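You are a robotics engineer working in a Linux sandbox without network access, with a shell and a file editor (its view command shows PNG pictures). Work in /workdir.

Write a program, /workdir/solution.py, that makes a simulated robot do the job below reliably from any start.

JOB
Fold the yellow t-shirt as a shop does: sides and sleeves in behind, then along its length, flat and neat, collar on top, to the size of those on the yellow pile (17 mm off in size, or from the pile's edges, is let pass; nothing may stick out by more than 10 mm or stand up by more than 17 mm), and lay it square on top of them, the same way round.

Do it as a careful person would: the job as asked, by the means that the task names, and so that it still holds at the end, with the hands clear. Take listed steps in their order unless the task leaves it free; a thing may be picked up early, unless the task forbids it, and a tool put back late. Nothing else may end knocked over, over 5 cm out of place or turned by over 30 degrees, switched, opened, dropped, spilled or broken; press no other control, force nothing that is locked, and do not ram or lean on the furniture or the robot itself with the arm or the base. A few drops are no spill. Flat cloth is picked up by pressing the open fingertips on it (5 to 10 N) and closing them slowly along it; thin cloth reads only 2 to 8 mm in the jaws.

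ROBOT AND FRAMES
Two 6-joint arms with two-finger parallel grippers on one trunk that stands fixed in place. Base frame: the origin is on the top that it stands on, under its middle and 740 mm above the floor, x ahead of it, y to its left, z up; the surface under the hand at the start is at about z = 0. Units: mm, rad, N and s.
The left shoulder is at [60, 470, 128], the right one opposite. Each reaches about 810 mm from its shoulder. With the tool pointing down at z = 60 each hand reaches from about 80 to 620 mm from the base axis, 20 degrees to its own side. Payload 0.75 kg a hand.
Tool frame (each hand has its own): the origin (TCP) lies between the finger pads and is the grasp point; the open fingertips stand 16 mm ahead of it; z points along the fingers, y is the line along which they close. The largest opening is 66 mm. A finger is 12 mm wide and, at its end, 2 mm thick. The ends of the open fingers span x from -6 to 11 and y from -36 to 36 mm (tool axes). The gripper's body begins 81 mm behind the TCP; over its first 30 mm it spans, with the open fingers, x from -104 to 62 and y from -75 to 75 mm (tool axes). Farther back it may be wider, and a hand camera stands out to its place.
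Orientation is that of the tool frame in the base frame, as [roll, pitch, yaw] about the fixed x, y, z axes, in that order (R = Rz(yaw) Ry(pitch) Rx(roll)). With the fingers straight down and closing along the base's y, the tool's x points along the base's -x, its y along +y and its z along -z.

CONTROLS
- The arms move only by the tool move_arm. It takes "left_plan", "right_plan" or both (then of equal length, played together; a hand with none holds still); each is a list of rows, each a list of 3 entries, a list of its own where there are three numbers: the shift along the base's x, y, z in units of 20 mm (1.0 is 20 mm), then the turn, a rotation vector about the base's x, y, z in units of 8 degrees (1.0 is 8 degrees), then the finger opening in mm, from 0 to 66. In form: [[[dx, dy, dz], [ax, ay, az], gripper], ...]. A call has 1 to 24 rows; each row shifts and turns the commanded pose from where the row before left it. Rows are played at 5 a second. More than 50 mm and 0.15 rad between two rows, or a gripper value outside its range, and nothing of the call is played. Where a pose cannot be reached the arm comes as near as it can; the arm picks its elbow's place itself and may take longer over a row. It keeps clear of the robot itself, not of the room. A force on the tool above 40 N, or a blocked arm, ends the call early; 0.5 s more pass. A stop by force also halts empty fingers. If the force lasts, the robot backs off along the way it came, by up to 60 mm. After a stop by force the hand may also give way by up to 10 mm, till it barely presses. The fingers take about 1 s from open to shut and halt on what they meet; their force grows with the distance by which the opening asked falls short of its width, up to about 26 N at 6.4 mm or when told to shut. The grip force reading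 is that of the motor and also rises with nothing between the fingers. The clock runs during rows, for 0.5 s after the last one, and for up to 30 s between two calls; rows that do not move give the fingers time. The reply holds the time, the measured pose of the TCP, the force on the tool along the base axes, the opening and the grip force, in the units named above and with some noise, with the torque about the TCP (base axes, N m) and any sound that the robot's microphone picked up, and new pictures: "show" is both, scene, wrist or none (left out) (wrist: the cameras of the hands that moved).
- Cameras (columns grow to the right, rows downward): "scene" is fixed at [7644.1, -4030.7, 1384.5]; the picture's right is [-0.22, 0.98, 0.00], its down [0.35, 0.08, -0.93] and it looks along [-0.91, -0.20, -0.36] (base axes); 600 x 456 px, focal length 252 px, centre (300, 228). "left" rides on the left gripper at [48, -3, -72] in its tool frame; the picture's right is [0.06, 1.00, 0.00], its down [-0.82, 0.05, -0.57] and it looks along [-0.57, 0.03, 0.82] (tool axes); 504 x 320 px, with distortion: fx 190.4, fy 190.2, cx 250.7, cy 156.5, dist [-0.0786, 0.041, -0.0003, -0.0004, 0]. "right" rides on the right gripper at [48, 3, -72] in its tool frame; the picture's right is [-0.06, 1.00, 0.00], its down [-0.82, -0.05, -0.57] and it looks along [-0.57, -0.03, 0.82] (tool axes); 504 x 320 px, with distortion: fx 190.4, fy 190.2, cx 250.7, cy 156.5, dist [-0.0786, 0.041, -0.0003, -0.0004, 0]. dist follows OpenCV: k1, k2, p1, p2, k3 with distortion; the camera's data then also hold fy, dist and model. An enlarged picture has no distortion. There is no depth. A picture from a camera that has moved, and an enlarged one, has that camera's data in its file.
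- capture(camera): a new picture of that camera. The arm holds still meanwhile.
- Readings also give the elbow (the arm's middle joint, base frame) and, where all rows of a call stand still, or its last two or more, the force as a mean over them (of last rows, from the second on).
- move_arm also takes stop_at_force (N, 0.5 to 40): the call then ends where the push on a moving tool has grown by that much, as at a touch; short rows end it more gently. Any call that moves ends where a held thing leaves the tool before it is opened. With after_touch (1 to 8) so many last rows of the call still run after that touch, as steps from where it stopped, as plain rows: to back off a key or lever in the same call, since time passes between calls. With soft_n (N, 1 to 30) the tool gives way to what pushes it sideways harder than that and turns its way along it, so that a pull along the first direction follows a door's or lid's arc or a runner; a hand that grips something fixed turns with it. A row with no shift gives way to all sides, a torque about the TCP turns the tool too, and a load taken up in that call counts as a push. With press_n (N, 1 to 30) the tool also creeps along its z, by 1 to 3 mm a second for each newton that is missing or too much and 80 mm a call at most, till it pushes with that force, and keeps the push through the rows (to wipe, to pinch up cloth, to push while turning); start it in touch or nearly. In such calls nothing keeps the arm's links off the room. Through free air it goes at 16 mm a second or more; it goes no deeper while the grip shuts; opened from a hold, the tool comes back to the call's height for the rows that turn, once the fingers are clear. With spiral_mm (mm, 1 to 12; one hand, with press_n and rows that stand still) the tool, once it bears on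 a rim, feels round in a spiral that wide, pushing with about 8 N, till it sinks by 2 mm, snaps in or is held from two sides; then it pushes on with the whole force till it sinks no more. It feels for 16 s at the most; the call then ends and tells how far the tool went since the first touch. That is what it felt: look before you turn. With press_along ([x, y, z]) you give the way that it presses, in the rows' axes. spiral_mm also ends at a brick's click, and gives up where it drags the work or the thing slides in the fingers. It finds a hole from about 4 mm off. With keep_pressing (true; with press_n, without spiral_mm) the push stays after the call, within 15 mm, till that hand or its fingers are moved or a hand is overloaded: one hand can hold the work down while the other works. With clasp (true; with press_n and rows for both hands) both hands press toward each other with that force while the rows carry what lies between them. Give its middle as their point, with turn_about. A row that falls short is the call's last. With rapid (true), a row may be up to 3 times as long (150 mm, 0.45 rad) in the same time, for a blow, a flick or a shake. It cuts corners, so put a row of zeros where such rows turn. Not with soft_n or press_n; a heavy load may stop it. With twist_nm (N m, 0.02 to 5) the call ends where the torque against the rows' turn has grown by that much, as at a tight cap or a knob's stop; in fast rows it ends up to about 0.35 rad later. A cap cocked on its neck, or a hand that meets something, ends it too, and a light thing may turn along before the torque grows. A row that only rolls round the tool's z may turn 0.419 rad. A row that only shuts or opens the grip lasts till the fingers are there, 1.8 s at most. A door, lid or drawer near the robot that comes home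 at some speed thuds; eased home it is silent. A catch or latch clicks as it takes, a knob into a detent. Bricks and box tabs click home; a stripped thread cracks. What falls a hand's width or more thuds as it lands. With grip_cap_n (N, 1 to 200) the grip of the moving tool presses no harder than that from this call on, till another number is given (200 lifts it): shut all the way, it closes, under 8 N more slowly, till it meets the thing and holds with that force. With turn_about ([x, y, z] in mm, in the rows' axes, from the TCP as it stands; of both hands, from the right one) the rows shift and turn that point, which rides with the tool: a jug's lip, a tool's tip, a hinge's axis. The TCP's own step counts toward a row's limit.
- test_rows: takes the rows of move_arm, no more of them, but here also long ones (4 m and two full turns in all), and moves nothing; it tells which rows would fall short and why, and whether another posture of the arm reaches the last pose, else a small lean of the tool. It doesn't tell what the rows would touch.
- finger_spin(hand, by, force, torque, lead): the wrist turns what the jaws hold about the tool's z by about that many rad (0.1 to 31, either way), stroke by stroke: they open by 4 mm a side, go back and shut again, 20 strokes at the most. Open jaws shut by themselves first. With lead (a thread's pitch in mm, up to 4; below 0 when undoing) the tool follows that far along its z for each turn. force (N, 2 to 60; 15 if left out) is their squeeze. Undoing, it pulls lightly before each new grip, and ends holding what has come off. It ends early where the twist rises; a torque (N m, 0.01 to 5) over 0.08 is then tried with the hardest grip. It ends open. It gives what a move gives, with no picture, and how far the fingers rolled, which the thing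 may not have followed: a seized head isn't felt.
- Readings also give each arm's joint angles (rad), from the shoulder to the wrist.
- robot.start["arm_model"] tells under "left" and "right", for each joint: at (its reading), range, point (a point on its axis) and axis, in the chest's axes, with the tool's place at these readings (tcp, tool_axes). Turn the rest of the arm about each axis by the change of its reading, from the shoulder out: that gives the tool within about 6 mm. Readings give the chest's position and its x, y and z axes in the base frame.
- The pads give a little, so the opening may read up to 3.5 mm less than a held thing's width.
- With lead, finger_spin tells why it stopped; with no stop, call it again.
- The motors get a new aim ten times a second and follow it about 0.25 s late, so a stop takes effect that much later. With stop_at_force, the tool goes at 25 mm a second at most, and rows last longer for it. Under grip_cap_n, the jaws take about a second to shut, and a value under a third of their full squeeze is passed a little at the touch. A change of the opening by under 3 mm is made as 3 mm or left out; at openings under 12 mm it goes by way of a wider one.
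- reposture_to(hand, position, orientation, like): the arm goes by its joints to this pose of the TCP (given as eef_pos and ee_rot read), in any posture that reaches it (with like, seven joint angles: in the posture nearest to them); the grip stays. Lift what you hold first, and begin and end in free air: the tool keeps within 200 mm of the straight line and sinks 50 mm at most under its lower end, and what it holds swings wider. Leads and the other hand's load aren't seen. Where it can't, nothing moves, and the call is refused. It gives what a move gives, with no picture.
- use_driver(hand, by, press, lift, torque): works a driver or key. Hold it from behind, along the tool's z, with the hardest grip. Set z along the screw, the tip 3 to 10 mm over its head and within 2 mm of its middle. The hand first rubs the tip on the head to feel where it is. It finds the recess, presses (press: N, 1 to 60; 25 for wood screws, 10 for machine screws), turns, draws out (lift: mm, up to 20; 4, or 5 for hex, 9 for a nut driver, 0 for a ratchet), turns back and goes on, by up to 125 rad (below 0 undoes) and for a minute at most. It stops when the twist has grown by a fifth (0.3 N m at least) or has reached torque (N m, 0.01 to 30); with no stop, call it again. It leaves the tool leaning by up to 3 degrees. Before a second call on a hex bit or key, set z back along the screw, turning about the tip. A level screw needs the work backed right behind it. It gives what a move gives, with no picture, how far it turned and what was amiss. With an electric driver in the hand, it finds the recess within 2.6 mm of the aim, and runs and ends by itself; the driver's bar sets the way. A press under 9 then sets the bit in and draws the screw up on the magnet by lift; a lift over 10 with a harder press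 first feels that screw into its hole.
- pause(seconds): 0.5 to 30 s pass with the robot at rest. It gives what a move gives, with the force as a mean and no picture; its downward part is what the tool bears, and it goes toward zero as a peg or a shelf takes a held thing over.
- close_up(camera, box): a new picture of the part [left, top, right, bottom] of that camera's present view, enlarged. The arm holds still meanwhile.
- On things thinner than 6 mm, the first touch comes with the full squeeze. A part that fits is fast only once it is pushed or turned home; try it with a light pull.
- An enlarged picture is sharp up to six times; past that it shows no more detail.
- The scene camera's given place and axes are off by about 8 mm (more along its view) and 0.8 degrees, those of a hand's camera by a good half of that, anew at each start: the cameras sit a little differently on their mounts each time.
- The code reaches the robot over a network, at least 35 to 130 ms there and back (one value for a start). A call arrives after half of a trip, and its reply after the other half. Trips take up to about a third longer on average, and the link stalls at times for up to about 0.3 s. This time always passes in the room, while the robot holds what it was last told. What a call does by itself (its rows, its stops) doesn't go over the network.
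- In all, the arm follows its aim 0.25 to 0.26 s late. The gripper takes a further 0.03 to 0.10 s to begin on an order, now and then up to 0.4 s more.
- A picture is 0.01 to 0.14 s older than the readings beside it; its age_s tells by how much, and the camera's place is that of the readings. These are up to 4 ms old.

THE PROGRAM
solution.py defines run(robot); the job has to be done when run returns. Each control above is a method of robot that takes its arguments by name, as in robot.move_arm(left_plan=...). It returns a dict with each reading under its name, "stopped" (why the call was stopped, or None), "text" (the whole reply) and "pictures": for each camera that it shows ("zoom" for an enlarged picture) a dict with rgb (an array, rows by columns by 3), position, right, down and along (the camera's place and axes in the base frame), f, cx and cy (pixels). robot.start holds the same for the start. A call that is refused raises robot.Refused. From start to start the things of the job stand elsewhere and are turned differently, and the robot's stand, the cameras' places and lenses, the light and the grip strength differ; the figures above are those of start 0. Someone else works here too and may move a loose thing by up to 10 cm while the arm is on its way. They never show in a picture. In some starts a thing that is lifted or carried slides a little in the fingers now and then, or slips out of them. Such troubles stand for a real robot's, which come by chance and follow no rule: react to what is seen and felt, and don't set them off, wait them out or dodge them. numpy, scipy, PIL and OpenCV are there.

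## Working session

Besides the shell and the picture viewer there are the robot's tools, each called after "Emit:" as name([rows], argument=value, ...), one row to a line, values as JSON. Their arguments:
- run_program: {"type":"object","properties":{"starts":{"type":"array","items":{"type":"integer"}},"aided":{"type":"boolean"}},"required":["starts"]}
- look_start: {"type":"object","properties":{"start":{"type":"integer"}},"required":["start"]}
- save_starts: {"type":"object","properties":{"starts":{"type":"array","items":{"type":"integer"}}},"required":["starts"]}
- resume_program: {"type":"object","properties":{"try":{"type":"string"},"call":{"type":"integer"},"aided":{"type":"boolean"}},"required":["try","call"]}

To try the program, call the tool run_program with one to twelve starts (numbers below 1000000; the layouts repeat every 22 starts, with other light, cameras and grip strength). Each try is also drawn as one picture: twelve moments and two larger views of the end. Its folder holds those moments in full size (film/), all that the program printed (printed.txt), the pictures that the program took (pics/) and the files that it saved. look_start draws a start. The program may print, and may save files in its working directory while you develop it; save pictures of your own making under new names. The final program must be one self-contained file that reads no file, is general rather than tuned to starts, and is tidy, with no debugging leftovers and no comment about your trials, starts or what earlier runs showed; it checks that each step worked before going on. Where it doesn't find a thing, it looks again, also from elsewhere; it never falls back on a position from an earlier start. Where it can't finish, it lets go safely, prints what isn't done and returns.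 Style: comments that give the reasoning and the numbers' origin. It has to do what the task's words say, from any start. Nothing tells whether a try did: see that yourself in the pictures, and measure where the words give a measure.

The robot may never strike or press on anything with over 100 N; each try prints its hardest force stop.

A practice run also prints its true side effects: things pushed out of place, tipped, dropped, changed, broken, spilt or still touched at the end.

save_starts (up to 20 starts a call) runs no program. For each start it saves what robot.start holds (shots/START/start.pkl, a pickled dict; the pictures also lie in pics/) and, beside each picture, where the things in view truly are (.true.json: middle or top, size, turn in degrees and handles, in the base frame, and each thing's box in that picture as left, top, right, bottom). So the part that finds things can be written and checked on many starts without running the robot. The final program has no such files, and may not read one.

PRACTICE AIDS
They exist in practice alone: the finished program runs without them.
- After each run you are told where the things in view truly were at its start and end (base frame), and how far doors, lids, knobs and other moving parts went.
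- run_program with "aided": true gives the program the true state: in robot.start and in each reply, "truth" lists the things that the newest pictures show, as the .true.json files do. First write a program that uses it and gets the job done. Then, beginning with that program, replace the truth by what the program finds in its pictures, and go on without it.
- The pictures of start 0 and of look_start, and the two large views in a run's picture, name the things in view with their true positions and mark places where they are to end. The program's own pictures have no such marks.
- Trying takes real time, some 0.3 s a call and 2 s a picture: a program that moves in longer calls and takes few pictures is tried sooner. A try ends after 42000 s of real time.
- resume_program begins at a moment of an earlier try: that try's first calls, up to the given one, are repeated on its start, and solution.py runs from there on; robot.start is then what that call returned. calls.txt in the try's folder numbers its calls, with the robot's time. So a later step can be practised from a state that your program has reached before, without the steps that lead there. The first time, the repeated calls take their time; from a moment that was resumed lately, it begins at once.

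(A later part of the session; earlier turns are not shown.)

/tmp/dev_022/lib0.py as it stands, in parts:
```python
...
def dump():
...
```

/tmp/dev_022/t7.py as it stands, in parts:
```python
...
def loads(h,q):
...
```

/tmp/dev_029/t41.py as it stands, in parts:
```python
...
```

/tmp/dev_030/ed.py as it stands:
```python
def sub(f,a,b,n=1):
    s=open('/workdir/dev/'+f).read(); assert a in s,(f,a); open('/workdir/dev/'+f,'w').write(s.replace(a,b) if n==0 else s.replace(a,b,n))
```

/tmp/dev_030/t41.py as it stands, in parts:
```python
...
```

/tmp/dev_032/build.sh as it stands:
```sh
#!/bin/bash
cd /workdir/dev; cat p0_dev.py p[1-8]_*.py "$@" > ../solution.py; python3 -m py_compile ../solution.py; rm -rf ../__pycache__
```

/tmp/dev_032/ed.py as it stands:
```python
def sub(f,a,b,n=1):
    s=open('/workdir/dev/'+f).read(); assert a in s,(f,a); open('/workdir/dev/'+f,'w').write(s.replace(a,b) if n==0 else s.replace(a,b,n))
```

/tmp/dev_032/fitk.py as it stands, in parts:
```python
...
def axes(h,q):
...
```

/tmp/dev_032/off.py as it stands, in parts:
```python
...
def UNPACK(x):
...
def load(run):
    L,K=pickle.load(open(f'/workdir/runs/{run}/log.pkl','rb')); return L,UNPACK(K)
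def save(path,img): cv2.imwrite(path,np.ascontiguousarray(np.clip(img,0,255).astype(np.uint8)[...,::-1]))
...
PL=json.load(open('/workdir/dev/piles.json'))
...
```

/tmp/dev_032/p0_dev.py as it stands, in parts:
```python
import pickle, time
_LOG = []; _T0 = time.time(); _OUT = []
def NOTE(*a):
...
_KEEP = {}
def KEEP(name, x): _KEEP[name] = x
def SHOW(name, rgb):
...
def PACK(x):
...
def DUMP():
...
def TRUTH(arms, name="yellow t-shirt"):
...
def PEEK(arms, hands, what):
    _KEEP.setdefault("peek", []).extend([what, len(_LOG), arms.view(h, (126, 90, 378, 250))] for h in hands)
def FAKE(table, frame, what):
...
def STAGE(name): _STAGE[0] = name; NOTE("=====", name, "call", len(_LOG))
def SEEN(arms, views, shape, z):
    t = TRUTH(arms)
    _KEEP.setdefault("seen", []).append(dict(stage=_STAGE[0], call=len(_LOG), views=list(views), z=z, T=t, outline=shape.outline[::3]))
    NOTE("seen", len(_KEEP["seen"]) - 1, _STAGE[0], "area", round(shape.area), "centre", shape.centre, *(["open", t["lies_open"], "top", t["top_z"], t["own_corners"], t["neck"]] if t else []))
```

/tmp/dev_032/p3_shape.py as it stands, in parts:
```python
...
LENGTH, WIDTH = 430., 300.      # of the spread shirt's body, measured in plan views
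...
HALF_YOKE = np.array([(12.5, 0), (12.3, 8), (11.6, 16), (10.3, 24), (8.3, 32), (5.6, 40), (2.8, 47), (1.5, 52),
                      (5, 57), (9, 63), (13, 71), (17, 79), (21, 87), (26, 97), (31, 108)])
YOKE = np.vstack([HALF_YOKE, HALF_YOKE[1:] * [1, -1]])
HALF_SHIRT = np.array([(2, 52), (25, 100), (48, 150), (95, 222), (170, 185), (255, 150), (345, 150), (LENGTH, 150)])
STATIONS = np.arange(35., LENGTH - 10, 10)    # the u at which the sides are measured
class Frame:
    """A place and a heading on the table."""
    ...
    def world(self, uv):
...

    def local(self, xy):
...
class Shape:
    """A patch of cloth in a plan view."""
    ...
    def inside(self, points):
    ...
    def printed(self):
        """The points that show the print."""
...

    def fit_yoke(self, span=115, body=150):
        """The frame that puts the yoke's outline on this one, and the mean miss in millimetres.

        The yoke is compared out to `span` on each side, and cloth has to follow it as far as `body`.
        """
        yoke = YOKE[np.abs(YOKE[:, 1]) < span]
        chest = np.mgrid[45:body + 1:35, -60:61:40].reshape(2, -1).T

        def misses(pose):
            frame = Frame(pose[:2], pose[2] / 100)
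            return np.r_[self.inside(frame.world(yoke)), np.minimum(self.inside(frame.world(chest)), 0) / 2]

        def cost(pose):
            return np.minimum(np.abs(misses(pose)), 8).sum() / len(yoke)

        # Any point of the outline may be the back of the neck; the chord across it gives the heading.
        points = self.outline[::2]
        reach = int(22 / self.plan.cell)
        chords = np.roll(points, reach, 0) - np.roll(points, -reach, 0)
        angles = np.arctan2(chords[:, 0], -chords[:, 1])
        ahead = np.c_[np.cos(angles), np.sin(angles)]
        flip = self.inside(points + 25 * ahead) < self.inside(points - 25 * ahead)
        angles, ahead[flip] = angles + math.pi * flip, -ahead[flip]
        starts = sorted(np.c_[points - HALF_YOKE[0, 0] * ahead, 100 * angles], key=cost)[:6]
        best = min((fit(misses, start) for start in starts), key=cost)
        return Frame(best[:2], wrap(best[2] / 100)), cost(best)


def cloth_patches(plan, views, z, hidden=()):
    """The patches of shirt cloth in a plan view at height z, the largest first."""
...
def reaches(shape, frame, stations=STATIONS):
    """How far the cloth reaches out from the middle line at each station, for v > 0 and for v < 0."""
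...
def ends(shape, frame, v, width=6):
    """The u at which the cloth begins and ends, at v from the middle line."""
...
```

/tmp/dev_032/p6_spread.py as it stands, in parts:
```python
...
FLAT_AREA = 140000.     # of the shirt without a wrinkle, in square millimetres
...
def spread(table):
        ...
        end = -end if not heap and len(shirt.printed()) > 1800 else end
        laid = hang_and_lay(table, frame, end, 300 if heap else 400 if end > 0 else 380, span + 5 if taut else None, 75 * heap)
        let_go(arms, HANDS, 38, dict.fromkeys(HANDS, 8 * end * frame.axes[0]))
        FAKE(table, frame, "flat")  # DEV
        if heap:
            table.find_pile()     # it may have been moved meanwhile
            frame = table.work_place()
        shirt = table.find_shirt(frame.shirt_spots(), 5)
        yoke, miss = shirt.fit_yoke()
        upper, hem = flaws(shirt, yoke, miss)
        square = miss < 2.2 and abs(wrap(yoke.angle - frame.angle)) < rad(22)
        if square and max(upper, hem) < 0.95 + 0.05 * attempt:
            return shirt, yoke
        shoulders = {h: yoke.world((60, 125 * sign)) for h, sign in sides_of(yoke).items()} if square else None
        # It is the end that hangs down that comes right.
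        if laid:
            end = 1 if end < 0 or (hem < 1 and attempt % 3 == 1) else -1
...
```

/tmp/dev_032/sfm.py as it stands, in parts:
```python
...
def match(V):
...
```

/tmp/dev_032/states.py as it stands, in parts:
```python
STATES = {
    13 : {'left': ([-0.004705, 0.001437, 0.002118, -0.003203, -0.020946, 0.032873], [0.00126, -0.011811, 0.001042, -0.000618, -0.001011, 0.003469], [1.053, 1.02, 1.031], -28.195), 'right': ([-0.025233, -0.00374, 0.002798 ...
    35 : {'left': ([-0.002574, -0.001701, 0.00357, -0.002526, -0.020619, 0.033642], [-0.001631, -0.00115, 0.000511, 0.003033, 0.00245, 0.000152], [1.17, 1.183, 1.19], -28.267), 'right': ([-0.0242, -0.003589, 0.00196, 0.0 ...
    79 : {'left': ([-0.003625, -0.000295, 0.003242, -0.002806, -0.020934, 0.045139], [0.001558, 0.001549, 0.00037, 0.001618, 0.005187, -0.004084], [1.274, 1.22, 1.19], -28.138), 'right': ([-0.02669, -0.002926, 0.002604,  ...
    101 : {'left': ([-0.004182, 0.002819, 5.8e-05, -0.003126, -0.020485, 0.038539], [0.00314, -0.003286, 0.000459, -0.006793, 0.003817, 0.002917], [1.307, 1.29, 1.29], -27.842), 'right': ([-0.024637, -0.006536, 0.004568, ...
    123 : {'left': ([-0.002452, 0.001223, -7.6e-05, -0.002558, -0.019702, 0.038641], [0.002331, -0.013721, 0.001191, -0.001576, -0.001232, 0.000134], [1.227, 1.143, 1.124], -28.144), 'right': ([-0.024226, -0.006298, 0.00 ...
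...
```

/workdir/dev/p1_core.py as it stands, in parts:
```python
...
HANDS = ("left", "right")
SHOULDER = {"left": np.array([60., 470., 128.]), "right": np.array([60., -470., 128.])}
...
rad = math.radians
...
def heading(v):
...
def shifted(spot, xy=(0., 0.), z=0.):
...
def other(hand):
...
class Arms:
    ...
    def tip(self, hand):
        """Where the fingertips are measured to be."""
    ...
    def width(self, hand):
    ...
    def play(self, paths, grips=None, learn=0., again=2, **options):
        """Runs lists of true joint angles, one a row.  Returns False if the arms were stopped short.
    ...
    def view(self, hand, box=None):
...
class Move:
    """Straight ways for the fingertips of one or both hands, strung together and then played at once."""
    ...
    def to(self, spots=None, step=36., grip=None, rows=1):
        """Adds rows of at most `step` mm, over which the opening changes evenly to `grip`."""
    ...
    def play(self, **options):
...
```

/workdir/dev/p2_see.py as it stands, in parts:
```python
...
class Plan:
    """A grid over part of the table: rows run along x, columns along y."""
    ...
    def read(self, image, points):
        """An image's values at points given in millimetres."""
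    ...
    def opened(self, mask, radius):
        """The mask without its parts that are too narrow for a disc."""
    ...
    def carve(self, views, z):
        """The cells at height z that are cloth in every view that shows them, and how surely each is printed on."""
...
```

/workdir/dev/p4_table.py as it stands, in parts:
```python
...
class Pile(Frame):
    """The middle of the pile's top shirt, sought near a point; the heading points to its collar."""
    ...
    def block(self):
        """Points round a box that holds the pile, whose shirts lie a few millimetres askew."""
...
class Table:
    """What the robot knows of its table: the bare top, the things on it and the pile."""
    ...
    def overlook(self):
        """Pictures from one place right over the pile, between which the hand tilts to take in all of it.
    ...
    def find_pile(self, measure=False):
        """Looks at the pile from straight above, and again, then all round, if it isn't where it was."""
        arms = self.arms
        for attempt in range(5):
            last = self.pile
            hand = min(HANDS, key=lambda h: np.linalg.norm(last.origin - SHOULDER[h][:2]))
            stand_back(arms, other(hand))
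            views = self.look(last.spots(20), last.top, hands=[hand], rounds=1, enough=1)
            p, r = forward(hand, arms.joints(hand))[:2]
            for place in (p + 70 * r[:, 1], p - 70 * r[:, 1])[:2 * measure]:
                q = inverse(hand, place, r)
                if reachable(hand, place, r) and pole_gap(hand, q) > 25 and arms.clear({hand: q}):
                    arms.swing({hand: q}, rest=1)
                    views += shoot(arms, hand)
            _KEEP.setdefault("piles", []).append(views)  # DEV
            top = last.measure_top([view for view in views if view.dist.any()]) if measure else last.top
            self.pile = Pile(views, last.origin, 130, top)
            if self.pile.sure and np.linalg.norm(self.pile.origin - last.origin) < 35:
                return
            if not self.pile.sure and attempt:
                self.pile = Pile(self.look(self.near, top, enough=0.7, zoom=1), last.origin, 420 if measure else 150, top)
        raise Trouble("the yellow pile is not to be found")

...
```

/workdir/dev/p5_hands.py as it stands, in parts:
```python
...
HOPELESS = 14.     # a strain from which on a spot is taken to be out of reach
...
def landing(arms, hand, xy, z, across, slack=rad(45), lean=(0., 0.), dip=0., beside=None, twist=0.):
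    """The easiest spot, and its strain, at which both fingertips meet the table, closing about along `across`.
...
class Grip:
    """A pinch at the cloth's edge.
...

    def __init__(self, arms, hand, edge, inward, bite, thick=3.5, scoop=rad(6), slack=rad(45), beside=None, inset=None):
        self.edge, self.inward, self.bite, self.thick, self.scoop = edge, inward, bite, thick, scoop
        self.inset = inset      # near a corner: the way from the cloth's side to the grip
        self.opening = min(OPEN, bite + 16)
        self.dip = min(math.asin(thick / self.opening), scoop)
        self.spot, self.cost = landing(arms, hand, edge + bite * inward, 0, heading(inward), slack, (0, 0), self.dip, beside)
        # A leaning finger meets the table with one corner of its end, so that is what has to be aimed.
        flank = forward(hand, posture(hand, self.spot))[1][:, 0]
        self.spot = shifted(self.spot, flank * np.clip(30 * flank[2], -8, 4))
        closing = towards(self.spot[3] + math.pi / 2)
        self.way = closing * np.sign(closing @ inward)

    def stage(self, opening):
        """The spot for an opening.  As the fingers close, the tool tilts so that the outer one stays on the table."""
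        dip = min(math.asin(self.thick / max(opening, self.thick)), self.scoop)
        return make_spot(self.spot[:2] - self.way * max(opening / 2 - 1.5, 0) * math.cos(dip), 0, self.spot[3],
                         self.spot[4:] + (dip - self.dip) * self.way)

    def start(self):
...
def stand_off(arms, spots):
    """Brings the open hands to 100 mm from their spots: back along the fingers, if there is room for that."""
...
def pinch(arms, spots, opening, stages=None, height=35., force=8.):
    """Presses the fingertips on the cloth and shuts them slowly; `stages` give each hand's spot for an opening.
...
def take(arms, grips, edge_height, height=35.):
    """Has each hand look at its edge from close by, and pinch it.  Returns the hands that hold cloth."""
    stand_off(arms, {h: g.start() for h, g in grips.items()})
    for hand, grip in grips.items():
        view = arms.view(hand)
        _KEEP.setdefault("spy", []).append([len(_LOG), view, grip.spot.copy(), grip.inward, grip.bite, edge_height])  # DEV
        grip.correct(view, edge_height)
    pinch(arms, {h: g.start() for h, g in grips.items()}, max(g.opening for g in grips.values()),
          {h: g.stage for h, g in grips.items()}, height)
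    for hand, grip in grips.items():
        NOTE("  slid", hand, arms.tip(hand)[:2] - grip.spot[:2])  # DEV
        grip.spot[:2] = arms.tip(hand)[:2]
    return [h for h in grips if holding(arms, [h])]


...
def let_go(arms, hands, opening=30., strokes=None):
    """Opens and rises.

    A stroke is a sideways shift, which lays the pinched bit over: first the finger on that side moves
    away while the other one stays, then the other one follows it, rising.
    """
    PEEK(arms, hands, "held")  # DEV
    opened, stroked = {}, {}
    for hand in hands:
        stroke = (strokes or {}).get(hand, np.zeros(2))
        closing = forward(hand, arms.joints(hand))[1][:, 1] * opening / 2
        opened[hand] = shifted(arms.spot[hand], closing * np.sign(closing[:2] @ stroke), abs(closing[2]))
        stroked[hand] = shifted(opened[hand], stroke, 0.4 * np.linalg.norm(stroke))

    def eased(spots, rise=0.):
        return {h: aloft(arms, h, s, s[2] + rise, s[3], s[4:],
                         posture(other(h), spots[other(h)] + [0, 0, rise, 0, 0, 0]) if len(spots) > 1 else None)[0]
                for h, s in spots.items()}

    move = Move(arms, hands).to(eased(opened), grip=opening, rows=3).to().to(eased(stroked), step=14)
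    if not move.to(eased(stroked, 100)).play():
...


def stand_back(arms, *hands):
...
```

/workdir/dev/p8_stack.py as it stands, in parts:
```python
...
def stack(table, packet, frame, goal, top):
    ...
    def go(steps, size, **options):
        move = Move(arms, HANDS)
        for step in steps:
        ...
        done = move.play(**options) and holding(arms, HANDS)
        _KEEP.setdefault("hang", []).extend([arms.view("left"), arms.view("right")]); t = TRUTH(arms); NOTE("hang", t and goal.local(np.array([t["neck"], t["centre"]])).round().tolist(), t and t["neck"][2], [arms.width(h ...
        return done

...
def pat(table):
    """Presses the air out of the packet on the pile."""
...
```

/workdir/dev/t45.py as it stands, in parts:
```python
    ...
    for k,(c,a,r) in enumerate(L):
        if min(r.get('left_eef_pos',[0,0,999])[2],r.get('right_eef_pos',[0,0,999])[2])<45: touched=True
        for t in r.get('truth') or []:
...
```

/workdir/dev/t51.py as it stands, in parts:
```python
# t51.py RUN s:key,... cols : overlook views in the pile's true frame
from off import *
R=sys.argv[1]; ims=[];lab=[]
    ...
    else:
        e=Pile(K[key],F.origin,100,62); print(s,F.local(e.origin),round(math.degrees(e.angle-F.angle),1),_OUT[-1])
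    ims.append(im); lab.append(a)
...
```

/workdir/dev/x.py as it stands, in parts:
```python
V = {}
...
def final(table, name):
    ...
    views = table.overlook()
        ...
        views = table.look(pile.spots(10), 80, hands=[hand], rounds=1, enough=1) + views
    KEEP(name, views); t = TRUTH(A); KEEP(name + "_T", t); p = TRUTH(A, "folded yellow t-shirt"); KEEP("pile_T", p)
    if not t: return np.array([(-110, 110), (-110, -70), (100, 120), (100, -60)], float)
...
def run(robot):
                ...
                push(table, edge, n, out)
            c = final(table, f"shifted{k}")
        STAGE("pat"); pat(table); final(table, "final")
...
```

View /tmp/a.png

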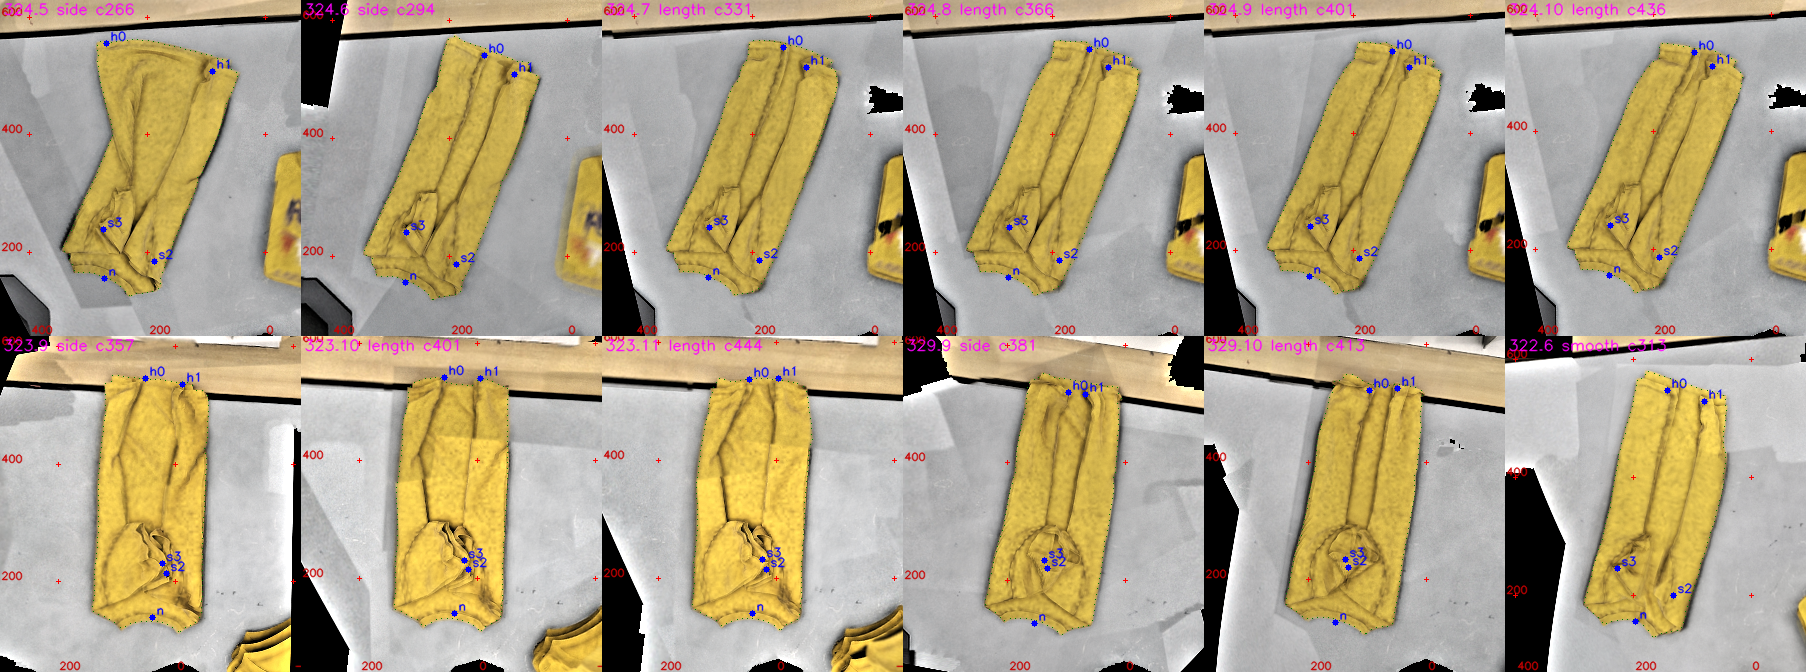

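```bash
cd /workdir/dev; sed -i 's/_OUT\[-1\]/off._OUT[-1][20:]/; s/^from off import \*/import off\nfrom off import */' t51.py
python3 t51.py 033 313:bare,314:bare,315:bare,322:bare,323:bare,326:bare,328:bare,329:bare 4;  python3 t51.py 033 313:bare,313:shifted0,314:shifted0,315:shifted0,322:shifted0,323:shifted0,326:shifted0,328:shifted0,329:shifted0,315:final 5
```

```text
313 [3.57 1.83] 0.1 8] -33.9 [217.67 176.52] score 1.26 miss 1.2 62
314 [1.2  4.03] -0.0 5] -13.0 [214.02 176.25] score 1.29 miss 1.3 62
315 [4.02 1.44] 0.0 1] -9.0 [217.94 177.64] score 1.34 miss 1.3 62
322 [-0.81  3.14] 0.2 7] 18.2 [218.3  178.36] score 1.3 miss 1.3 62
323 [-5.33  3.46] 1.3 2] 26.3 [217.81 177.13] score 1.22 miss 1.4 62
326 [2.74 2.4 ] 0.9 7] 29.9 [217.96 178.02] score 1.27 miss 1.3 62
328 [-2.46 -0.55] -0.1 2] -33.1 [218.74 178.52] score 1.26 miss 1.3 62
329 [ 1.99 -0.32] 1.0 3] 15.0 [216.48 176.55] score 1.31 miss 1.3 62
313 [3.57 1.83] 0.1 8] -33.9 [217.67 176.52] score 1.26 miss 1.2 62
```

View /tmp/a.png

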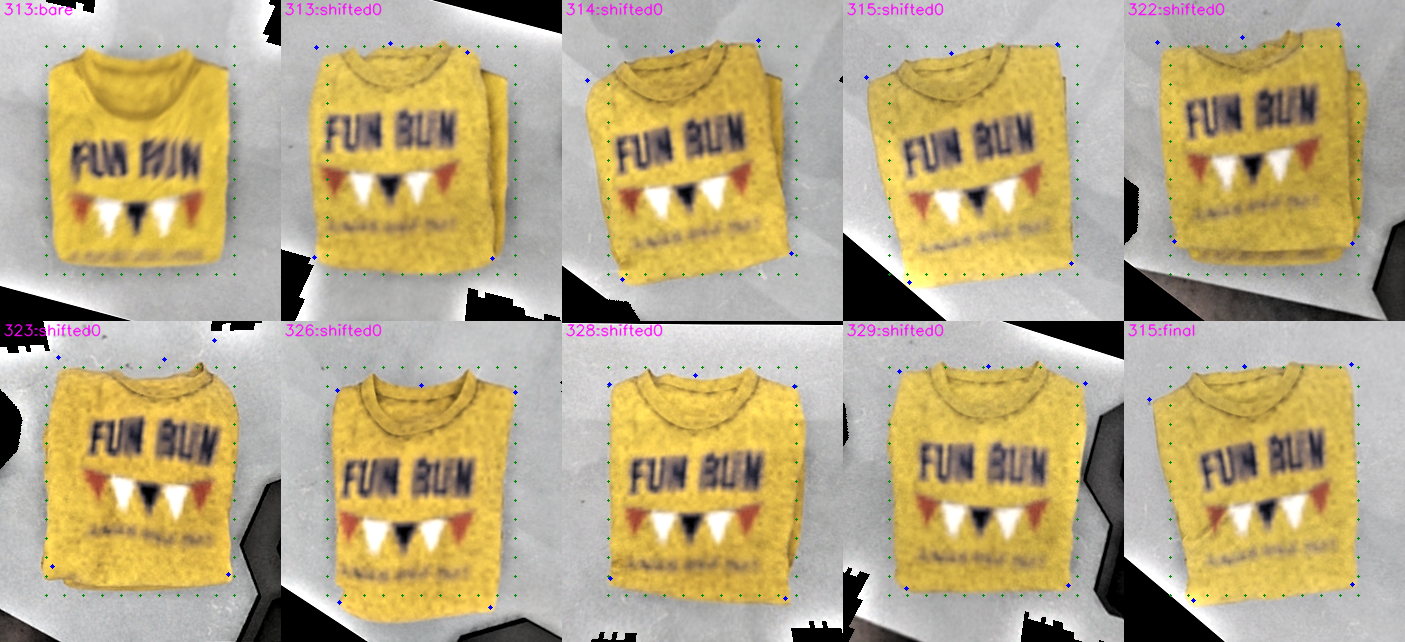

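```bash
cd /workdir/dev; python3 - <<'E'
from ed import sub
sub('p0_dev.py','def KEEP(name, x): _KEEP[name] = x','def KEEP(name, x): _KEEP[name] = PACK(x)\ndef MORE(name, x): _KEEP.setdefault(name, []).append(PACK(x))')
sub('p0_dev.py','''    _KEEP.setdefault("peek", []).extend([what, len(_LOG), arms.view(h, (126, 90, 378, 250))] for h in hands)''','''    if V.get("peek"): [MORE("peek", [what, len(_LOG), arms.view(h, (126, 90, 378, 250))]) for h in hands]''')
sub('p0_dev.py','_KEEP.setdefault("seen", []).append(','MORE("seen", ')
sub('p0_dev.py','_LOG = [];','V = {}; _LOG = [];')
sub('p4_table.py','_KEEP.setdefault("piles", []).append(views)','MORE("piles", views)')
sub('p5_hands.py','_KEEP.setdefault("spy", []).append(','MORE("spy", ')
sub('p8_stack.py','''_KEEP.setdefault("hang", []).extend([arms.view("left"), arms.view("right")]); t =''','''arms.view("right"); t =''')
sub('p5_hands.py','''beside=None, inset=None):
        self.edge, self.inward, self.bite, self.thick, self.scoop = edge, inward, bite, thick, scoop''','''beside=None, inset=None,
                 level=0.):
        self.edge, self.inward, self.bite, self.thick, self.scoop = edge, inward, bite, thick, scoop''')
sub('p5_hands.py','landing(arms, hand, edge + bite * inward, 0, heading(inward)','landing(arms, hand, edge + bite * inward, level, heading(inward)')
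sub('p5_hands.py','* math.cos(dip), 0, self.spot[3],','* math.cos(dip), *self.spot[2:4],')
sub('p5_hands.py','''        opened[hand] = shifted(arms.spot[hand], closing * np.sign(closing[:2] @ stroke), abs(closing[2]))''','''        rise = max(0., 10 - arms.spot[hand][2])      # a hand that still presses would scrape along
        opened[hand] = shifted(arms.spot[hand], closing * np.sign(closing[:2] @ stroke), abs(closing[2]) + rise)''')
E
cat >> p8_stack.py <<'E'


class Lie:
    """How the packet lies on the pile: its outline's reach in the pile's frame, and how far it is shifted and turned."""

    def __init__(self, views, pile, width):
        plan = Plan(pile.origin, 190, 1.5)
        labels = ndimage.label(plan.opened(plan.carve(views, pile.top + 10)[0], 3))[0]
        shape = Shape(plan, None, labels == labels[plan.shape[0] // 2, plan.shape[1] // 2])
        fold = np.mean([ends(shape, pile, v)[0] for v in range(-60, 61, 20)])
        collar = np.mean([ends(shape, pile, v, 35)[1] for v in (-45, 45)])
        self.stations = np.linspace(fold + 30, collar - 45, 7)
        self.seen = reaches(shape, pile, self.stations)
        # Where the outline reaches no farther than the pile's would, the packet's side may lie farther in.
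        self.sides = np.where(self.seen < 89, np.minimum(self.seen, width + 4 - self.seen[::-1]), self.seen)
        self.turn, across = np.polyfit(self.stations, (self.sides[0] - self.sides[1]) / 2, 1)
        self.ends, self.shift = np.array([fold, collar]), np.array([(fold + collar) / 2, across])
        NOTE("lies", self.ends.round(), *self.seen[:, ::2].round().astype(int), self.shift.round(), round(math.degrees(self.turn), 1))  # DEV

    def side(self, sign, u):
        return sign * np.interp(u, self.stations, self.sides[int(sign < 0)])


def tug(table, edge, inward, way):
    """Pinches the packet's edge on the pile, lifts it a little and draws it along.  All is given in the pile's frame."""
    arms, pile = table.arms, table.pile
    edge, inward, way = pile.world(edge), inward @ pile.axes, way @ pile.axes
    grips = {h: Grip(arms, h, edge, inward, V["bite"], V["thick"], rad(8), rad(20), level=pile.top) for h in HANDS}
    hand = min(HANDS, key=lambda h: grips[h].cost + 0.004 * np.linalg.norm(edge - SHOULDER[h][:2]))
    grip = grips[hand]
    NOTE("lies tug", hand, pile.local(edge).round(), (way @ pile.axes.T).round(), round(grip.cost, 1), V)  # DEV
    if grip.cost > HOPELESS:
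        return False
    stand_back(arms, other(hand))
    stand_off(arms, {hand: grip.start()})
    pinch(arms, {hand: grip.start()}, grip.opening, {hand: grip.stage}, 49, V["force"])
    spot = shifted(grip.spot, arms.tip(hand)[:2] - grip.spot[:2], 12)
    move = Move(arms, [hand]).to({hand: shifted(spot, z=V["lift"])}, 14).to({hand: shifted(spot, way, V["lift"])}, 8)
    move.to().to({hand: shifted(spot, way)}, 10).play()
    NOTE("lies held", arms.width(hand), pile.local(arms.tip(hand)) - pile.local(spot))  # DEV
    let_go(arms, [hand], grip.bite + 10, {hand: -20 * inward})
    return True
E
cat > xr.py <<'E'
def run(robot):
    import base64
    arms = Arms(robot)
    S = min(pickle.loads(base64.b64decode(STATES)), key=lambda s: abs(s["time"] - robot.start["time_s"]) + np.abs(np.subtract(s["pos"], robot.start["right_eef_pos"])).sum())
    try:
        for h in HANDS: arms.offset[h][:], arms.mount[h][:], arms.gain[h][:], arms.floor[h] = S[h]
        table = Table.__new__(Table); table.arms, table.plan = arms, Plan((0, 0), 850, 5.)
        table.margin, table.things = np.full(table.plan.shape, 50.), np.full(table.plan.shape, -90.); arms.skyline, arms.side = table.skyline, 1
        pile = table.pile = Pile.__new__(Pile); Frame.__init__(pile, *S["pile"]); pile.top = 62.1
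        V.update(VARIANTS[S["start"]]); NOTE("variant", V); STAGE("length")
        def look(name):
            views = table.overlook(); lie = Lie(views, pile, S["width"]); KEEP(name, views); t = TRUTH(arms); KEEP(name + "_T", t); p = TRUTH(arms, "folded yellow t-shirt"); p = p if p and p["centre"][2] > 45 else S["T"]; KEEP("pile_T", p)
            F = Frame(p["centre"][:2], rad(p["yaw"] + 90))
            NOTE(name, "top", t["top_z"], "local", F.local(np.array(t["corners"])).round().tolist(), "own", "neck", F.local(np.array(t["neck"])).round(), np.subtract(p["centre"], S["T"]["centre"]))
            return lie
        lie = look("shifted0")
        for k in (1, 2):
            STAGE("shift")
            if lie.shift[0] > 7 and lie.shift[0] > abs(lie.shift[1]):
                tug(table, np.array([max(lie.ends[0], lie.ends[1] - 215), 0]), np.array([1, 0]), np.array([-lie.shift[0] - 8, 0]))
            else:
                u = np.clip(6400 * lie.turn / lie.shift[1], -65, 55); off = lie.shift[1] + u * lie.turn; sign = -np.sign(off)
                if abs(off) < 5 and k > 1: break
                tug(table, np.array([u, lie.side(sign, u)]), np.array([0, -sign]), np.array([-lie.shift[0] + lie.turn * sign * 60, -off]))
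            lie = look(f"shifted{k}")
        pat(table); look("final")
    except Exception:
        import traceback; NOTE("CRASH", traceback.format_exc()); print(traceback.format_exc())
    finally:
        DUMP()
E
cat > mkres.py <<'E'
from off import *
import base64
out=[]
for s in sys.argv[2].split(','):
    L,K=load(f'{sys.argv[1]}_start{s}'); T=open(f'/workdir/runs/{sys.argv[1]}_start{s}/log.txt').read().split('\n')
    n=int(next(l for l in T if l.startswith('===== shift')).split()[-1]); r=[x[2] for x in L[:n] if 'left_eef_pos' in x[2]][-1]
    t=K['bare_T']; p=Pile(K['bare'],t['centre'][:2],100,62)
    w=np.median([float(x) for x in [l for l in T if l.startswith('packet')][-1].split('[')[-1].strip(']').split()])
    S=dict(start=int(s),time=r['time_s'],pos=r['right_eef_pos'],pile=(p.origin.tolist(),p.angle),T=t,width=float(w))
    for h in HANDS:
        v=next(v for v in K['chart'] if v.hand==h); f=float(re.findall(r"'%s': \(\[[^]]*\], [\d.]+, (-?[\d.]+)"%h,' '.join(T))[-1])
        S[h]=(v.offset.tolist(),v.mount.tolist(),v.gain.tolist(),f)
    out.append(S); print(s,n,w)
    for k in('shifted0','final'): Lie(K[k][-3:],p,w)
open('states.py','w').write(f'STATES = {base64.b64encode(pickle.dumps(out))!r}\n')
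import off; print('\n'.join(l for l in off._OUT if l.startswith('lies')))
E
python3 mkres.py 033 313,314,315,322,323,326,328,329
cat > var.py <<'E'
VARIANTS = {313: dict(bite=28, thick=5, force=7, lift=12), 314: dict(bite=28, thick=5, force=7, lift=25), 315: dict(bite=28, thick=6, force=7, lift=12), 322: dict(bite=30, thick=5, force=7, lift=15)}
E
./build.sh states.py var.py xr.py
```

```text
313 343 182.5
314 378 189.5
315 366 180.0
322 443 186.5
323 528 186.0
326 551 170.0
328 428 183.5
329 496 180.0
lies [-113.  109.] [103 108 111 108] [84 87 90 88] [-2. 14.] 1.6
lies [-114.  111.] [99 95 97 96] [83 86 88 88] [-2.  5.] -1.0
lies [-115.  107.] [ 88  98 108 111] [90 86 85 83] [-4. 10.] 6.3
lies [-116.  107.] [ 88  98 103 108] [91 86 84 83] [-4.  8.] 5.7
lies [-123.  104.] [ 81  97 107 115] [91 89 86 83] [-9. 13.] 11.1
lies [-120.  107.] [ 77  88 102 110] [94 95 93 91] [-7.  2.] 6.9
lies [-102.  120.] [ 88  96 100 101] [ 96 101 103 105] [ 9. -3.] 1.0
lies [-103.  117.] [ 86  95 100 102] [ 97 101 104 105] [ 7. -3.] 1.6
lies [-101.  114.] [97 91 92 88] [ 93  93 100 103] [ 6. -3.] -3.8
lies [-103.  117.] [99 92 93 85] [93 94 98 98] [ 7. -2.] -2.8
lies [-138.   98.] [84 82 84 86] [78 82 85 92] [-20.  -2.] -2.4
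lies [-133.  106.] [82 82 85 89] [77 82 86 92] [-14.  -1.] -1.4
lies [-114.  108.] [93 93 95 92] [ 89  99 101 102] [-3. -3.] -2.3
lies [-114.  108.] [92 92 94 92] [ 89  99 103 103] [-3. -4.] -2.3
lies [-111.  111.] [91 91 94 93] [ 86  93  99 103] [-0. -2.] -2.8
lies [-111.  111.] [91 90 94 93] [ 86  93  99 104] [ 0. -2.] -3.0
```

Emit:
resume_program(try="033_start314", call=378, aided=true)

```text
start 314: the program ran to its end; ended at 435 s after 44 calls; force stops 0; side effects: none; picture: runs/034_start314/film.png
truly, at the start (base frame, mm): yellow t-shirt middle [170.0, 146.0, 24.0], its own corners (two of the hem, then the upper outer ends) [[171.0, 177.0, 1.0], [154.0, 159.0, 1.0], [179.0, 92.0, 1.0], [97.0, 184.0, 7.0]], the middle of its top edge [228.0, 130.0, 10.0], 23% lying open; tape roll middle [328.0, -565.0, 24.0], turned -104.0 degrees; card box middle [556.0, -602.0, 18.0], turned 84.0 degrees; forme leaflet middle [277.0, -853.0, 133.0], turned -14.0 degrees
truly, at the end (base frame, mm): yellow t-shirt middle [194.0, -168.0, 73.0], its own corners (two of the hem, then the upper outer ends) [[287.0, -90.0, 66.0], [278.0, -216.0, 70.0], [225.0, -223.0, 76.0], [246.0, -217.0, 72.0]], the middle of its top edge [312.0, -191.0, 64.0], 30% lying open
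```

Emit:
resume_program(try="033_start315", call=366, aided=true)

```text
start 315: the program ran to its end; ended at 471 s after 44 calls; force stops 0; side effects: none; picture: runs/035_start315/film.png
truly, at the start (base frame, mm): yellow t-shirt middle [133.0, 127.0, 24.0], its own corners (two of the hem, then the upper outer ends) [[142.0, 156.0, 1.0], [120.0, 143.0, 1.0], [128.0, 73.0, 1.0], [71.0, 182.0, 7.0]], the middle of its top edge [185.0, 97.0, 10.0], 23% lying open; tape roll middle [468.0, -520.0, 24.0], turned -97.0 degrees; card box middle [699.0, -528.0, 18.0], turned 91.0 degrees; forme leaflet middle [452.0, -811.0, 133.0], turned -7.0 degrees; folded yellow t-shirt middle [226.0, -151.0, 52.0], turned -99.0 degrees; folded yellow t-shirt middle [225.0, -152.0, 31.0], turned -98.0 degrees; folded yellow t-shirt middle [230.0, -160.0, 10.0], turned -101.0 degrees
truly, at the end (base frame, mm): yellow t-shirt middle [222.0, -146.0, 74.0], its own corners (two of the hem, then the upper outer ends) [[305.0, -95.0, 68.0], [287.0, -198.0, 68.0], [304.0, -145.0, 64.0], [250.0, -80.0, 73.0]], the middle of its top edge [340.0, -162.0, 64.0], 30% lying open; folded yellow t-shirt middle [226.0, -151.0, 52.0], turned -99.0 degrees; folded yellow t-shirt middle [225.0, -152.0, 31.0], turned -98.0 degrees; folded yellow t-shirt middle [230.0, -160.0, 10.0], turned -101.0 degrees
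```

```bash
cd /workdir/dev; for r in 034 035; do python3 t48.py $r | cut -c1-170; done
```

```text
== 314 L6 28 5 7 25 lss
 len
 lies [-115.  107.] [ 88  98 107 111] [91 85 84 84] [-4. 10.] 6.3
 shifted0 top 30 [[-119 80] [-93 -89] [80 115] [120 -56]] n [109.  31.] [0. 0. 0.]
 shi
 lies tug right [ 55. -82.] [ -3. -16.] 0.6 {'bite': 28, 'thick': 5, 'force': 7, 'lift': 25} R2.1
 lies held 1.9 [ -2.09 -16.15]
 lies [-114.  108.] [ 88  98 104 109] [91 86 84 83] [-3.  8.] 5.3
 shifted1 top 33 [[-119 79] [-93 -89] [82 113] [112 -70]] n [108.  20.] [0. 0. 0.]
 shi
 lies tug right [ 55. -83.] [ -3. -13.] 0.6 {'bite': 28, 'thick': 5, 'force': 7, 'lift': 25} R4.6
 lies held 4.3 [ -1.65 -14.18]
 lies [-114.  108.] [ 89  99 104 105] [92 90 91 86] [-3.  6.] 4.1
 shifted2 top 35 [[-118 80] [-96 -91] [85 104] [108 -81]] n [108.   8.] [0. 0. 0.]
 lies [-115.  107.] [ 88  99 103 107] [92 92 91 85] [-4.  6.] 4.8
 final top 30 [[-120 79] [-97 -91] [83 106] [109 -80]] n [110.  10.] [0. 0. 0.]
== 315 L7 28 6 7 12 lss
 len
 lies [-122.  104.] [ 81  97 107 115] [91 89 86 83] [-9. 13.] 10.8
 shifted0 top 29 [[-122 74] [-103 -88] [83 117] [116 -74]] n [107.  32.] [0. 0. 0.]
 shi
 lies tug right [ 55. -70.] [ -2. -24.] 0.4 {'bite': 28, 'thick': 6, 'force': 7, 'lift': 12} R6.7
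 lies held 6.2 [ -1.38 -22.86]
 lies [-121.  106.] [ 77  84  97 104] [ 96 100 102  99] [-8. -3.] 5
 shifted1 top 37 [[-117 70] [-104 -90] [88 105] [108 -99]] n [110.   8.] [0. 0. 0.]
 shi
 lies tug right [-65.  78.] [13.  9.] 0.8 {'bite': 28, 'thick': 6, 'force': 7, 'lift': 12} R7
 lies held 6.7 [15.09  8.3 ]
 lies [-115.  107.] [ 90  92  99 102] [ 88  96 101  97] [-4.  0.] 0.7
 shifted2 top 44 [[-108 82] [-109 -79] [95 105] [109 -100]] n [114.   7.] [0. 0. 0.]
 lies [-116.  108.] [ 86  91 101 103] [ 88  96 100  97] [-4.  0.] 1.8
 final top 34 [[-111 81] [-110 -79] [95 105] [108 -101]] n [114.   7.] [0. 0. 0.]
```

```bash
cd /workdir/dev; python3 t51.py 034 034_start314:shifted0,034_start314:shifted1,034_start314:final,035_start315:shifted1,035_start315:final 5; grep -h "^#" ../runs/035_start315/log.txt | tail -1 | cut -c1-60
```

```text
#43 t=470.5 wall=1714 rapid |r n=2 [ 239.1 -152.5  233.8] e=
```

View /tmp/a.png

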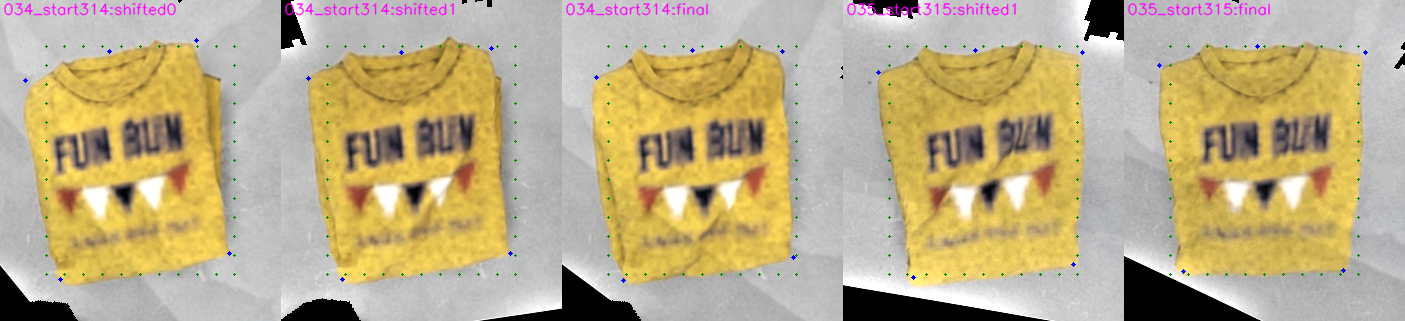

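```bash
cd /workdir/dev; python3 t41.py 032 286,288,290,295,296,297,299,300 8 -h; python3 -c "
import cv2; i=cv2.imread('/tmp/a.png'); cv2.imwrite('/tmp/a.png',cv2.resize(i,None,fx=.62,fy=.62,interpolation=cv2.INTER_AREA))"
cat > mkset.py <<'E'
# all spread-stage sightings with truth -> /tmp/seen.pkl
from off import *
out=[]
for d in sorted(glob.glob('/workdir/runs/0[23]*_start*')):
    try: L,K=pickle.load(open(d+'/log.pkl','rb'))
    except Exception: continue
    for i,e in enumerate(K.get('seen',[])):
        if not e['T'] or not e['stage'].startswith(('hang','fetch')): continue
        e=UNPACK(e); o=e['outline']; P=Plan((o.max(0)+o.min(0))/2,np.ptp(o,axis=0)/2+40,1.5)
        q=PL[str(int(d.split('start')[1])%22)]; p=Pile.__new__(Pile); Frame.__init__(p,q[:2],rad(q[2])); p.top=62
        S=cloth_patches(P,e['views'],e['z'],[p.block()])
        if S: out.append(dict(name=d.split('/')[-1].replace('start','')+f'.{i}',T=e['T'],plan=(P.origin,P.shape),colour=cv2.imencode('.jpg',np.clip(S[0].colour,0,255).astype(np.uint8),[1,95])[1],mask=np.packbits(S[0].mask)))
pickle.dump(out,open('/tmp/seen.pkl','wb')); print(len(out))
E
time python3 mkset.py
```

```text
239
real	1m50.003s
user	1m46.069s
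sys	0m8.193s
```

View /tmp/a.png

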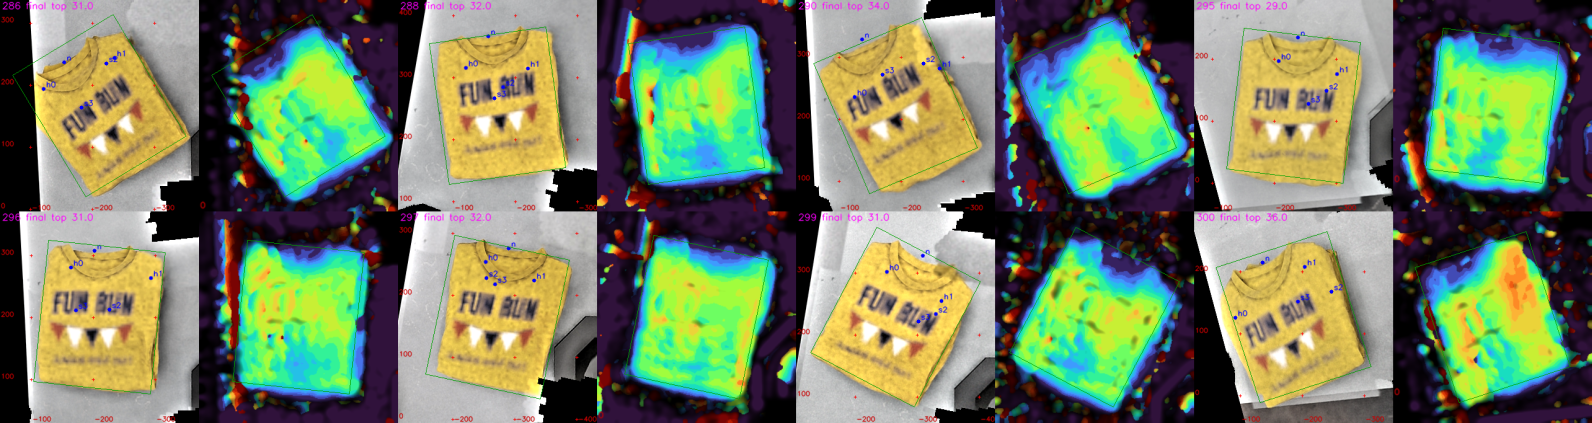

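```bash
cd /workdir/dev; python3 - <<'E'
from ed import sub
sub('p3_shape.py','''HALF_SHIRT =''','''# The hem, seen from its own middle, and the two sides as far as a hand's length up from it.
HEM = np.array([(0, v) for v in range(-135, 136, 18)] + [(u, sign * WIDTH / 2) for u in range(12, 160, 21) for sign in (1, -1)])
HALF_SHIRT =''')
sub('p3_shape.py','''    def fit_yoke(self, span=115, body=150):
        """The frame that puts the yoke's outline on this one, and the mean miss in millimetres.

        The yoke is compared out to `span` on each side, and cloth has to follow it as far as `body`.
        """
        yoke = YOKE[np.abs(YOKE[:, 1]) < span]
        chest = np.mgrid[45:body + 1:35, -60:61:40].reshape(2, -1).T

        def misses(pose):
            frame = Frame(pose[:2], pose[2] / 100)
            return np.r_[self.inside(frame.world(yoke)), np.minimum(self.inside(frame.world(chest)), 0) / 2]

        def cost(pose):
            return np.minimum(np.abs(misses(pose)), 8).sum() / len(yoke)

        # Any point of the outline may be the back of the neck; the chord across it gives the heading.''','''    def match(self, end, most=8.):
        """The frame that puts one of the shirt's ends on this outline, and the mean miss, each counted up to `most`."""
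        trunk = np.mgrid[45:151:35, -60:61:40].reshape(2, -1).T      # cloth has to follow the end

        def misses(pose):
            frame = Frame(pose[:2], pose[2] / 100)
            return np.r_[self.inside(frame.world(end)), np.minimum(self.inside(frame.world(trunk)), 0) / 2]

        def cost(pose):
            return np.minimum(np.abs(misses(pose)), most).sum() / len(end)

        # Any point of the outline may be the end's middle; the chord across it gives the heading.''')
sub('p3_shape.py','points - HALF_YOKE[0, 0] * ahead','points - end[0, 0] * ahead')
sub('p6_spread.py','shirt.fit_yoke()','shirt.match(YOKE)')
E
cat > t52.py <<'E'
from off import *
def shapes():
    for e in pickle.load(open('/tmp/seen.pkl','rb')):
        o,s=e['plan']; half=(np.array(s)-.99)*.75; P=Plan(o+half,half,1.5); assert P.shape==tuple(s)
        yield e,Shape(P,cv2.imdecode(e['colour'],1).astype(np.float32),np.unpackbits(e['mask'])[:s[0]*s[1]].reshape(s)>0)
if __name__=='__main__':
    R=[]
    for e,S in shapes():
        C=np.array(e['T']['own_corners'])[:,:2]; n=np.array(e['T']['neck'])[:2]
        H,hm=S.match(HEM,25); Y,ym=S.match(YOKE)
        c=H.world([(0,150),(0,-150)]); he=min(np.linalg.norm(c-C[:2],axis=1).max(),np.linalg.norm(c[::-1]-C[:2],axis=1).max())
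        R.append((e['name'],hm,he,ym,np.linalg.norm(Y.world((12,0))-n),S.area/FLAT_AREA,len(S.printed())))
    pickle.dump(R,open('/tmp/R.pkl','wb')); A=np.array([r[1:] for r in R])
    for lo,hi in zip((0,2,3,4,5,6,7,8,10,12),(2,3,4,5,6,7,8,10,12,99)):
        k=(A[:,0]>=lo)&(A[:,0]<hi); print('hem',lo,hi,k.sum(),(A[k,1]<60).sum(),(A[k,1]<130).sum())
    for lo,hi in zip((0,1,1.5,2,2.3,2.6,3),(1,1.5,2,2.3,2.6,3,99)):
        k=(A[:,2]>=lo)&(A[:,2]<hi); print('yoke',lo,hi,k.sum(),(A[k,3]<30).sum())
    print([(r[0],round(r[1],1)) for r in R if r[1]<7 and r[2]>130],[(r[0],round(r[3],1)) for r in R if r[3]<2.2 and r[4]>30]); print(sorted(A[:,5].astype(int).tolist())[-14:])
E
time python3 t52.py | sed 's/np.float64//g'
```

```text
hem 0 2 4 4 4
hem 2 3 50 50 50
hem 3 4 68 68 68
hem 4 5 50 46 49
hem 5 6 32 26 31
hem 6 7 7 3 7
hem 7 8 4 0 1
hem 8 10 11 0 1
hem 10 12 5 0 1
hem 12 99 8 0 0
yoke 0 1 35 35
yoke 1 1.5 49 49
yoke 1.5 2 14 13
yoke 2 2.3 5 5
yoke 2.3 2.6 2 2
yoke 2.6 3 24 4
yoke 3 99 110 3
[('025_12.1', np.float32(4.2)), ('033_324.1', np.float32(5.3))] [('033_309.14', np.float32(2.0))]
[2259, 2365, 2723, 2741, 2795, 2919, 2944, 3045, 3119, 3124, 3258, 3283, 3457, 3468]
real	0m24.748s
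user	0m24.710s
sys	0m0.153s
```

```bash
cd /workdir/dev; for s in 326 328; do echo $s; grep -h "^room \[ *[0-9]* *[0-9]* *[0-9]* *[0-9]\+ \|  smooth" ../runs/033_start$s/log.txt | tr -s ' ' | cut -c1-130; done; cat > t53.py <<'E'
# stops by stage
import sys,glob,re,collections
for d in sorted(sum([glob.glob(f'/workdir/runs/{R}_start*') for R in sys.argv[1:]],[])):
    try: T=open(d+'/log.txt').read().split('\n')
    except OSError: continue
    st='';out=[]
    for l in T:
        if l.startswith('====='): st=l[6:].split(' call')[0].replace('hang heap=','').replace(' end=','')
        if 'STOPPED' in l or 'SHORT' in l:
            out.append(f"{l.split()[0]} {st} n{re.search(r' n=(\d+)',l)[1]} w{'/'.join(re.findall(r' w=([\d.]+)',l))} z{re.search(r'(-?[\d.]+) *\] e=',l)[1]} "+('SHORT' if 'STOPPED' not in l else ('F' if 'force' in l.split('STOPPED')[1] else 'slip')+str(re.findall(r'row (\d+)',l))))
    if out: print(d[-12:].replace('start',''),'; '.join(out)[:330].replace("'",''))
E
python3 t53.py 031 032 033
```

```text
326
room [ 89 89 86 83 83 83 83 83 83 83 83 101 112] [76 81 82 84 85 88 87 87 89 90 89 89 89]
 smooth left 1 390.0 109 33
room [ 86 86 86 83 84 84 84 83 81 78 74 92 101] [81 84 85 85 83 83 83 84 85 84 82 83 82]
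 smooth left 1 390.0 96 16
room [85 86 85 83 84 84 84 82 80 76 71 86 96] [82 85 85 85 83 82 82 81 82 82 81 80 79]
 smooth left 1 390.0 92 10
room [85 86 86 83 84 84 84 82 80 76 71 86 97] [82 85 85 85 83 82 82 82 82 82 81 80 79]
 smooth left 1 390.0 92 9
328
room [96 95 93 89 88 87 89 89 89 88 88 87 85] [97 96 96 90 87 85 85 86 86 87 91 90 95]
 smooth right -1 65.0 96 15
room [95 94 93 89 89 88 89 90 90 89 90 89 87] [96 95 93 91 89 88 86 87 88 90 89 90 96]
 smooth right -1 392.0 95 14
room [96 95 94 90 88 88 89 89 88 87 87 87 84] [95 94 93 92 90 89 87 88 88 87 86 87 88]
 smooth left 1 65.0 96 15
room [93 93 90 88 88 88 89 90 89 88 88 88 85] [94 93 92 90 89 88 86 87 88 89 86 90 94]
031_264 #387 stack n9 w27.0/27.4 z79.3 SHORT
031_266 #98 True-1 n8 w37.5/38.4 z17.1 slip[6]
031_273 #344 stack n9 w46.0/46.0 z79.2 SHORT
031_274 #133 False1 n1 w0.0/3.6 z436.5 slip[1]
032_298 #378 stack n12 w7.3/7.6 z122.9 SHORT; #386 stack n9 w44.3/44.3 z82.3 SHORT
032_299 #397 stack n4 w6.8/7.0 z275.3 SHORT
032_300 #137 False1 n2 w0.0/0.0 z42.9 slip[2]
032_301 #425 length n13 w27.9/27.5 z24.5 SHORT; #461 stack n13 w7.7/6.6 z200. SHORT
033_309 #185 False-1 n2 w0.0/4.2 z45.1 slip[2]; #320 False-1 n1 w0.0/3.0 z414.6 slip[1]
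033_316 #136 False1 n1 w4.0/0.0 z435. slip[1]; #333 False-1 n13 w0.7/2.8 z413.1 slip[13]
033_323 #416 length n9 w37.8/37.0 z5.9 F[4]; #430 length n7 w65.9/65.9 z323.9 SHORT; #500 stack n16 w8.0/6.4 z197. SHORT
```

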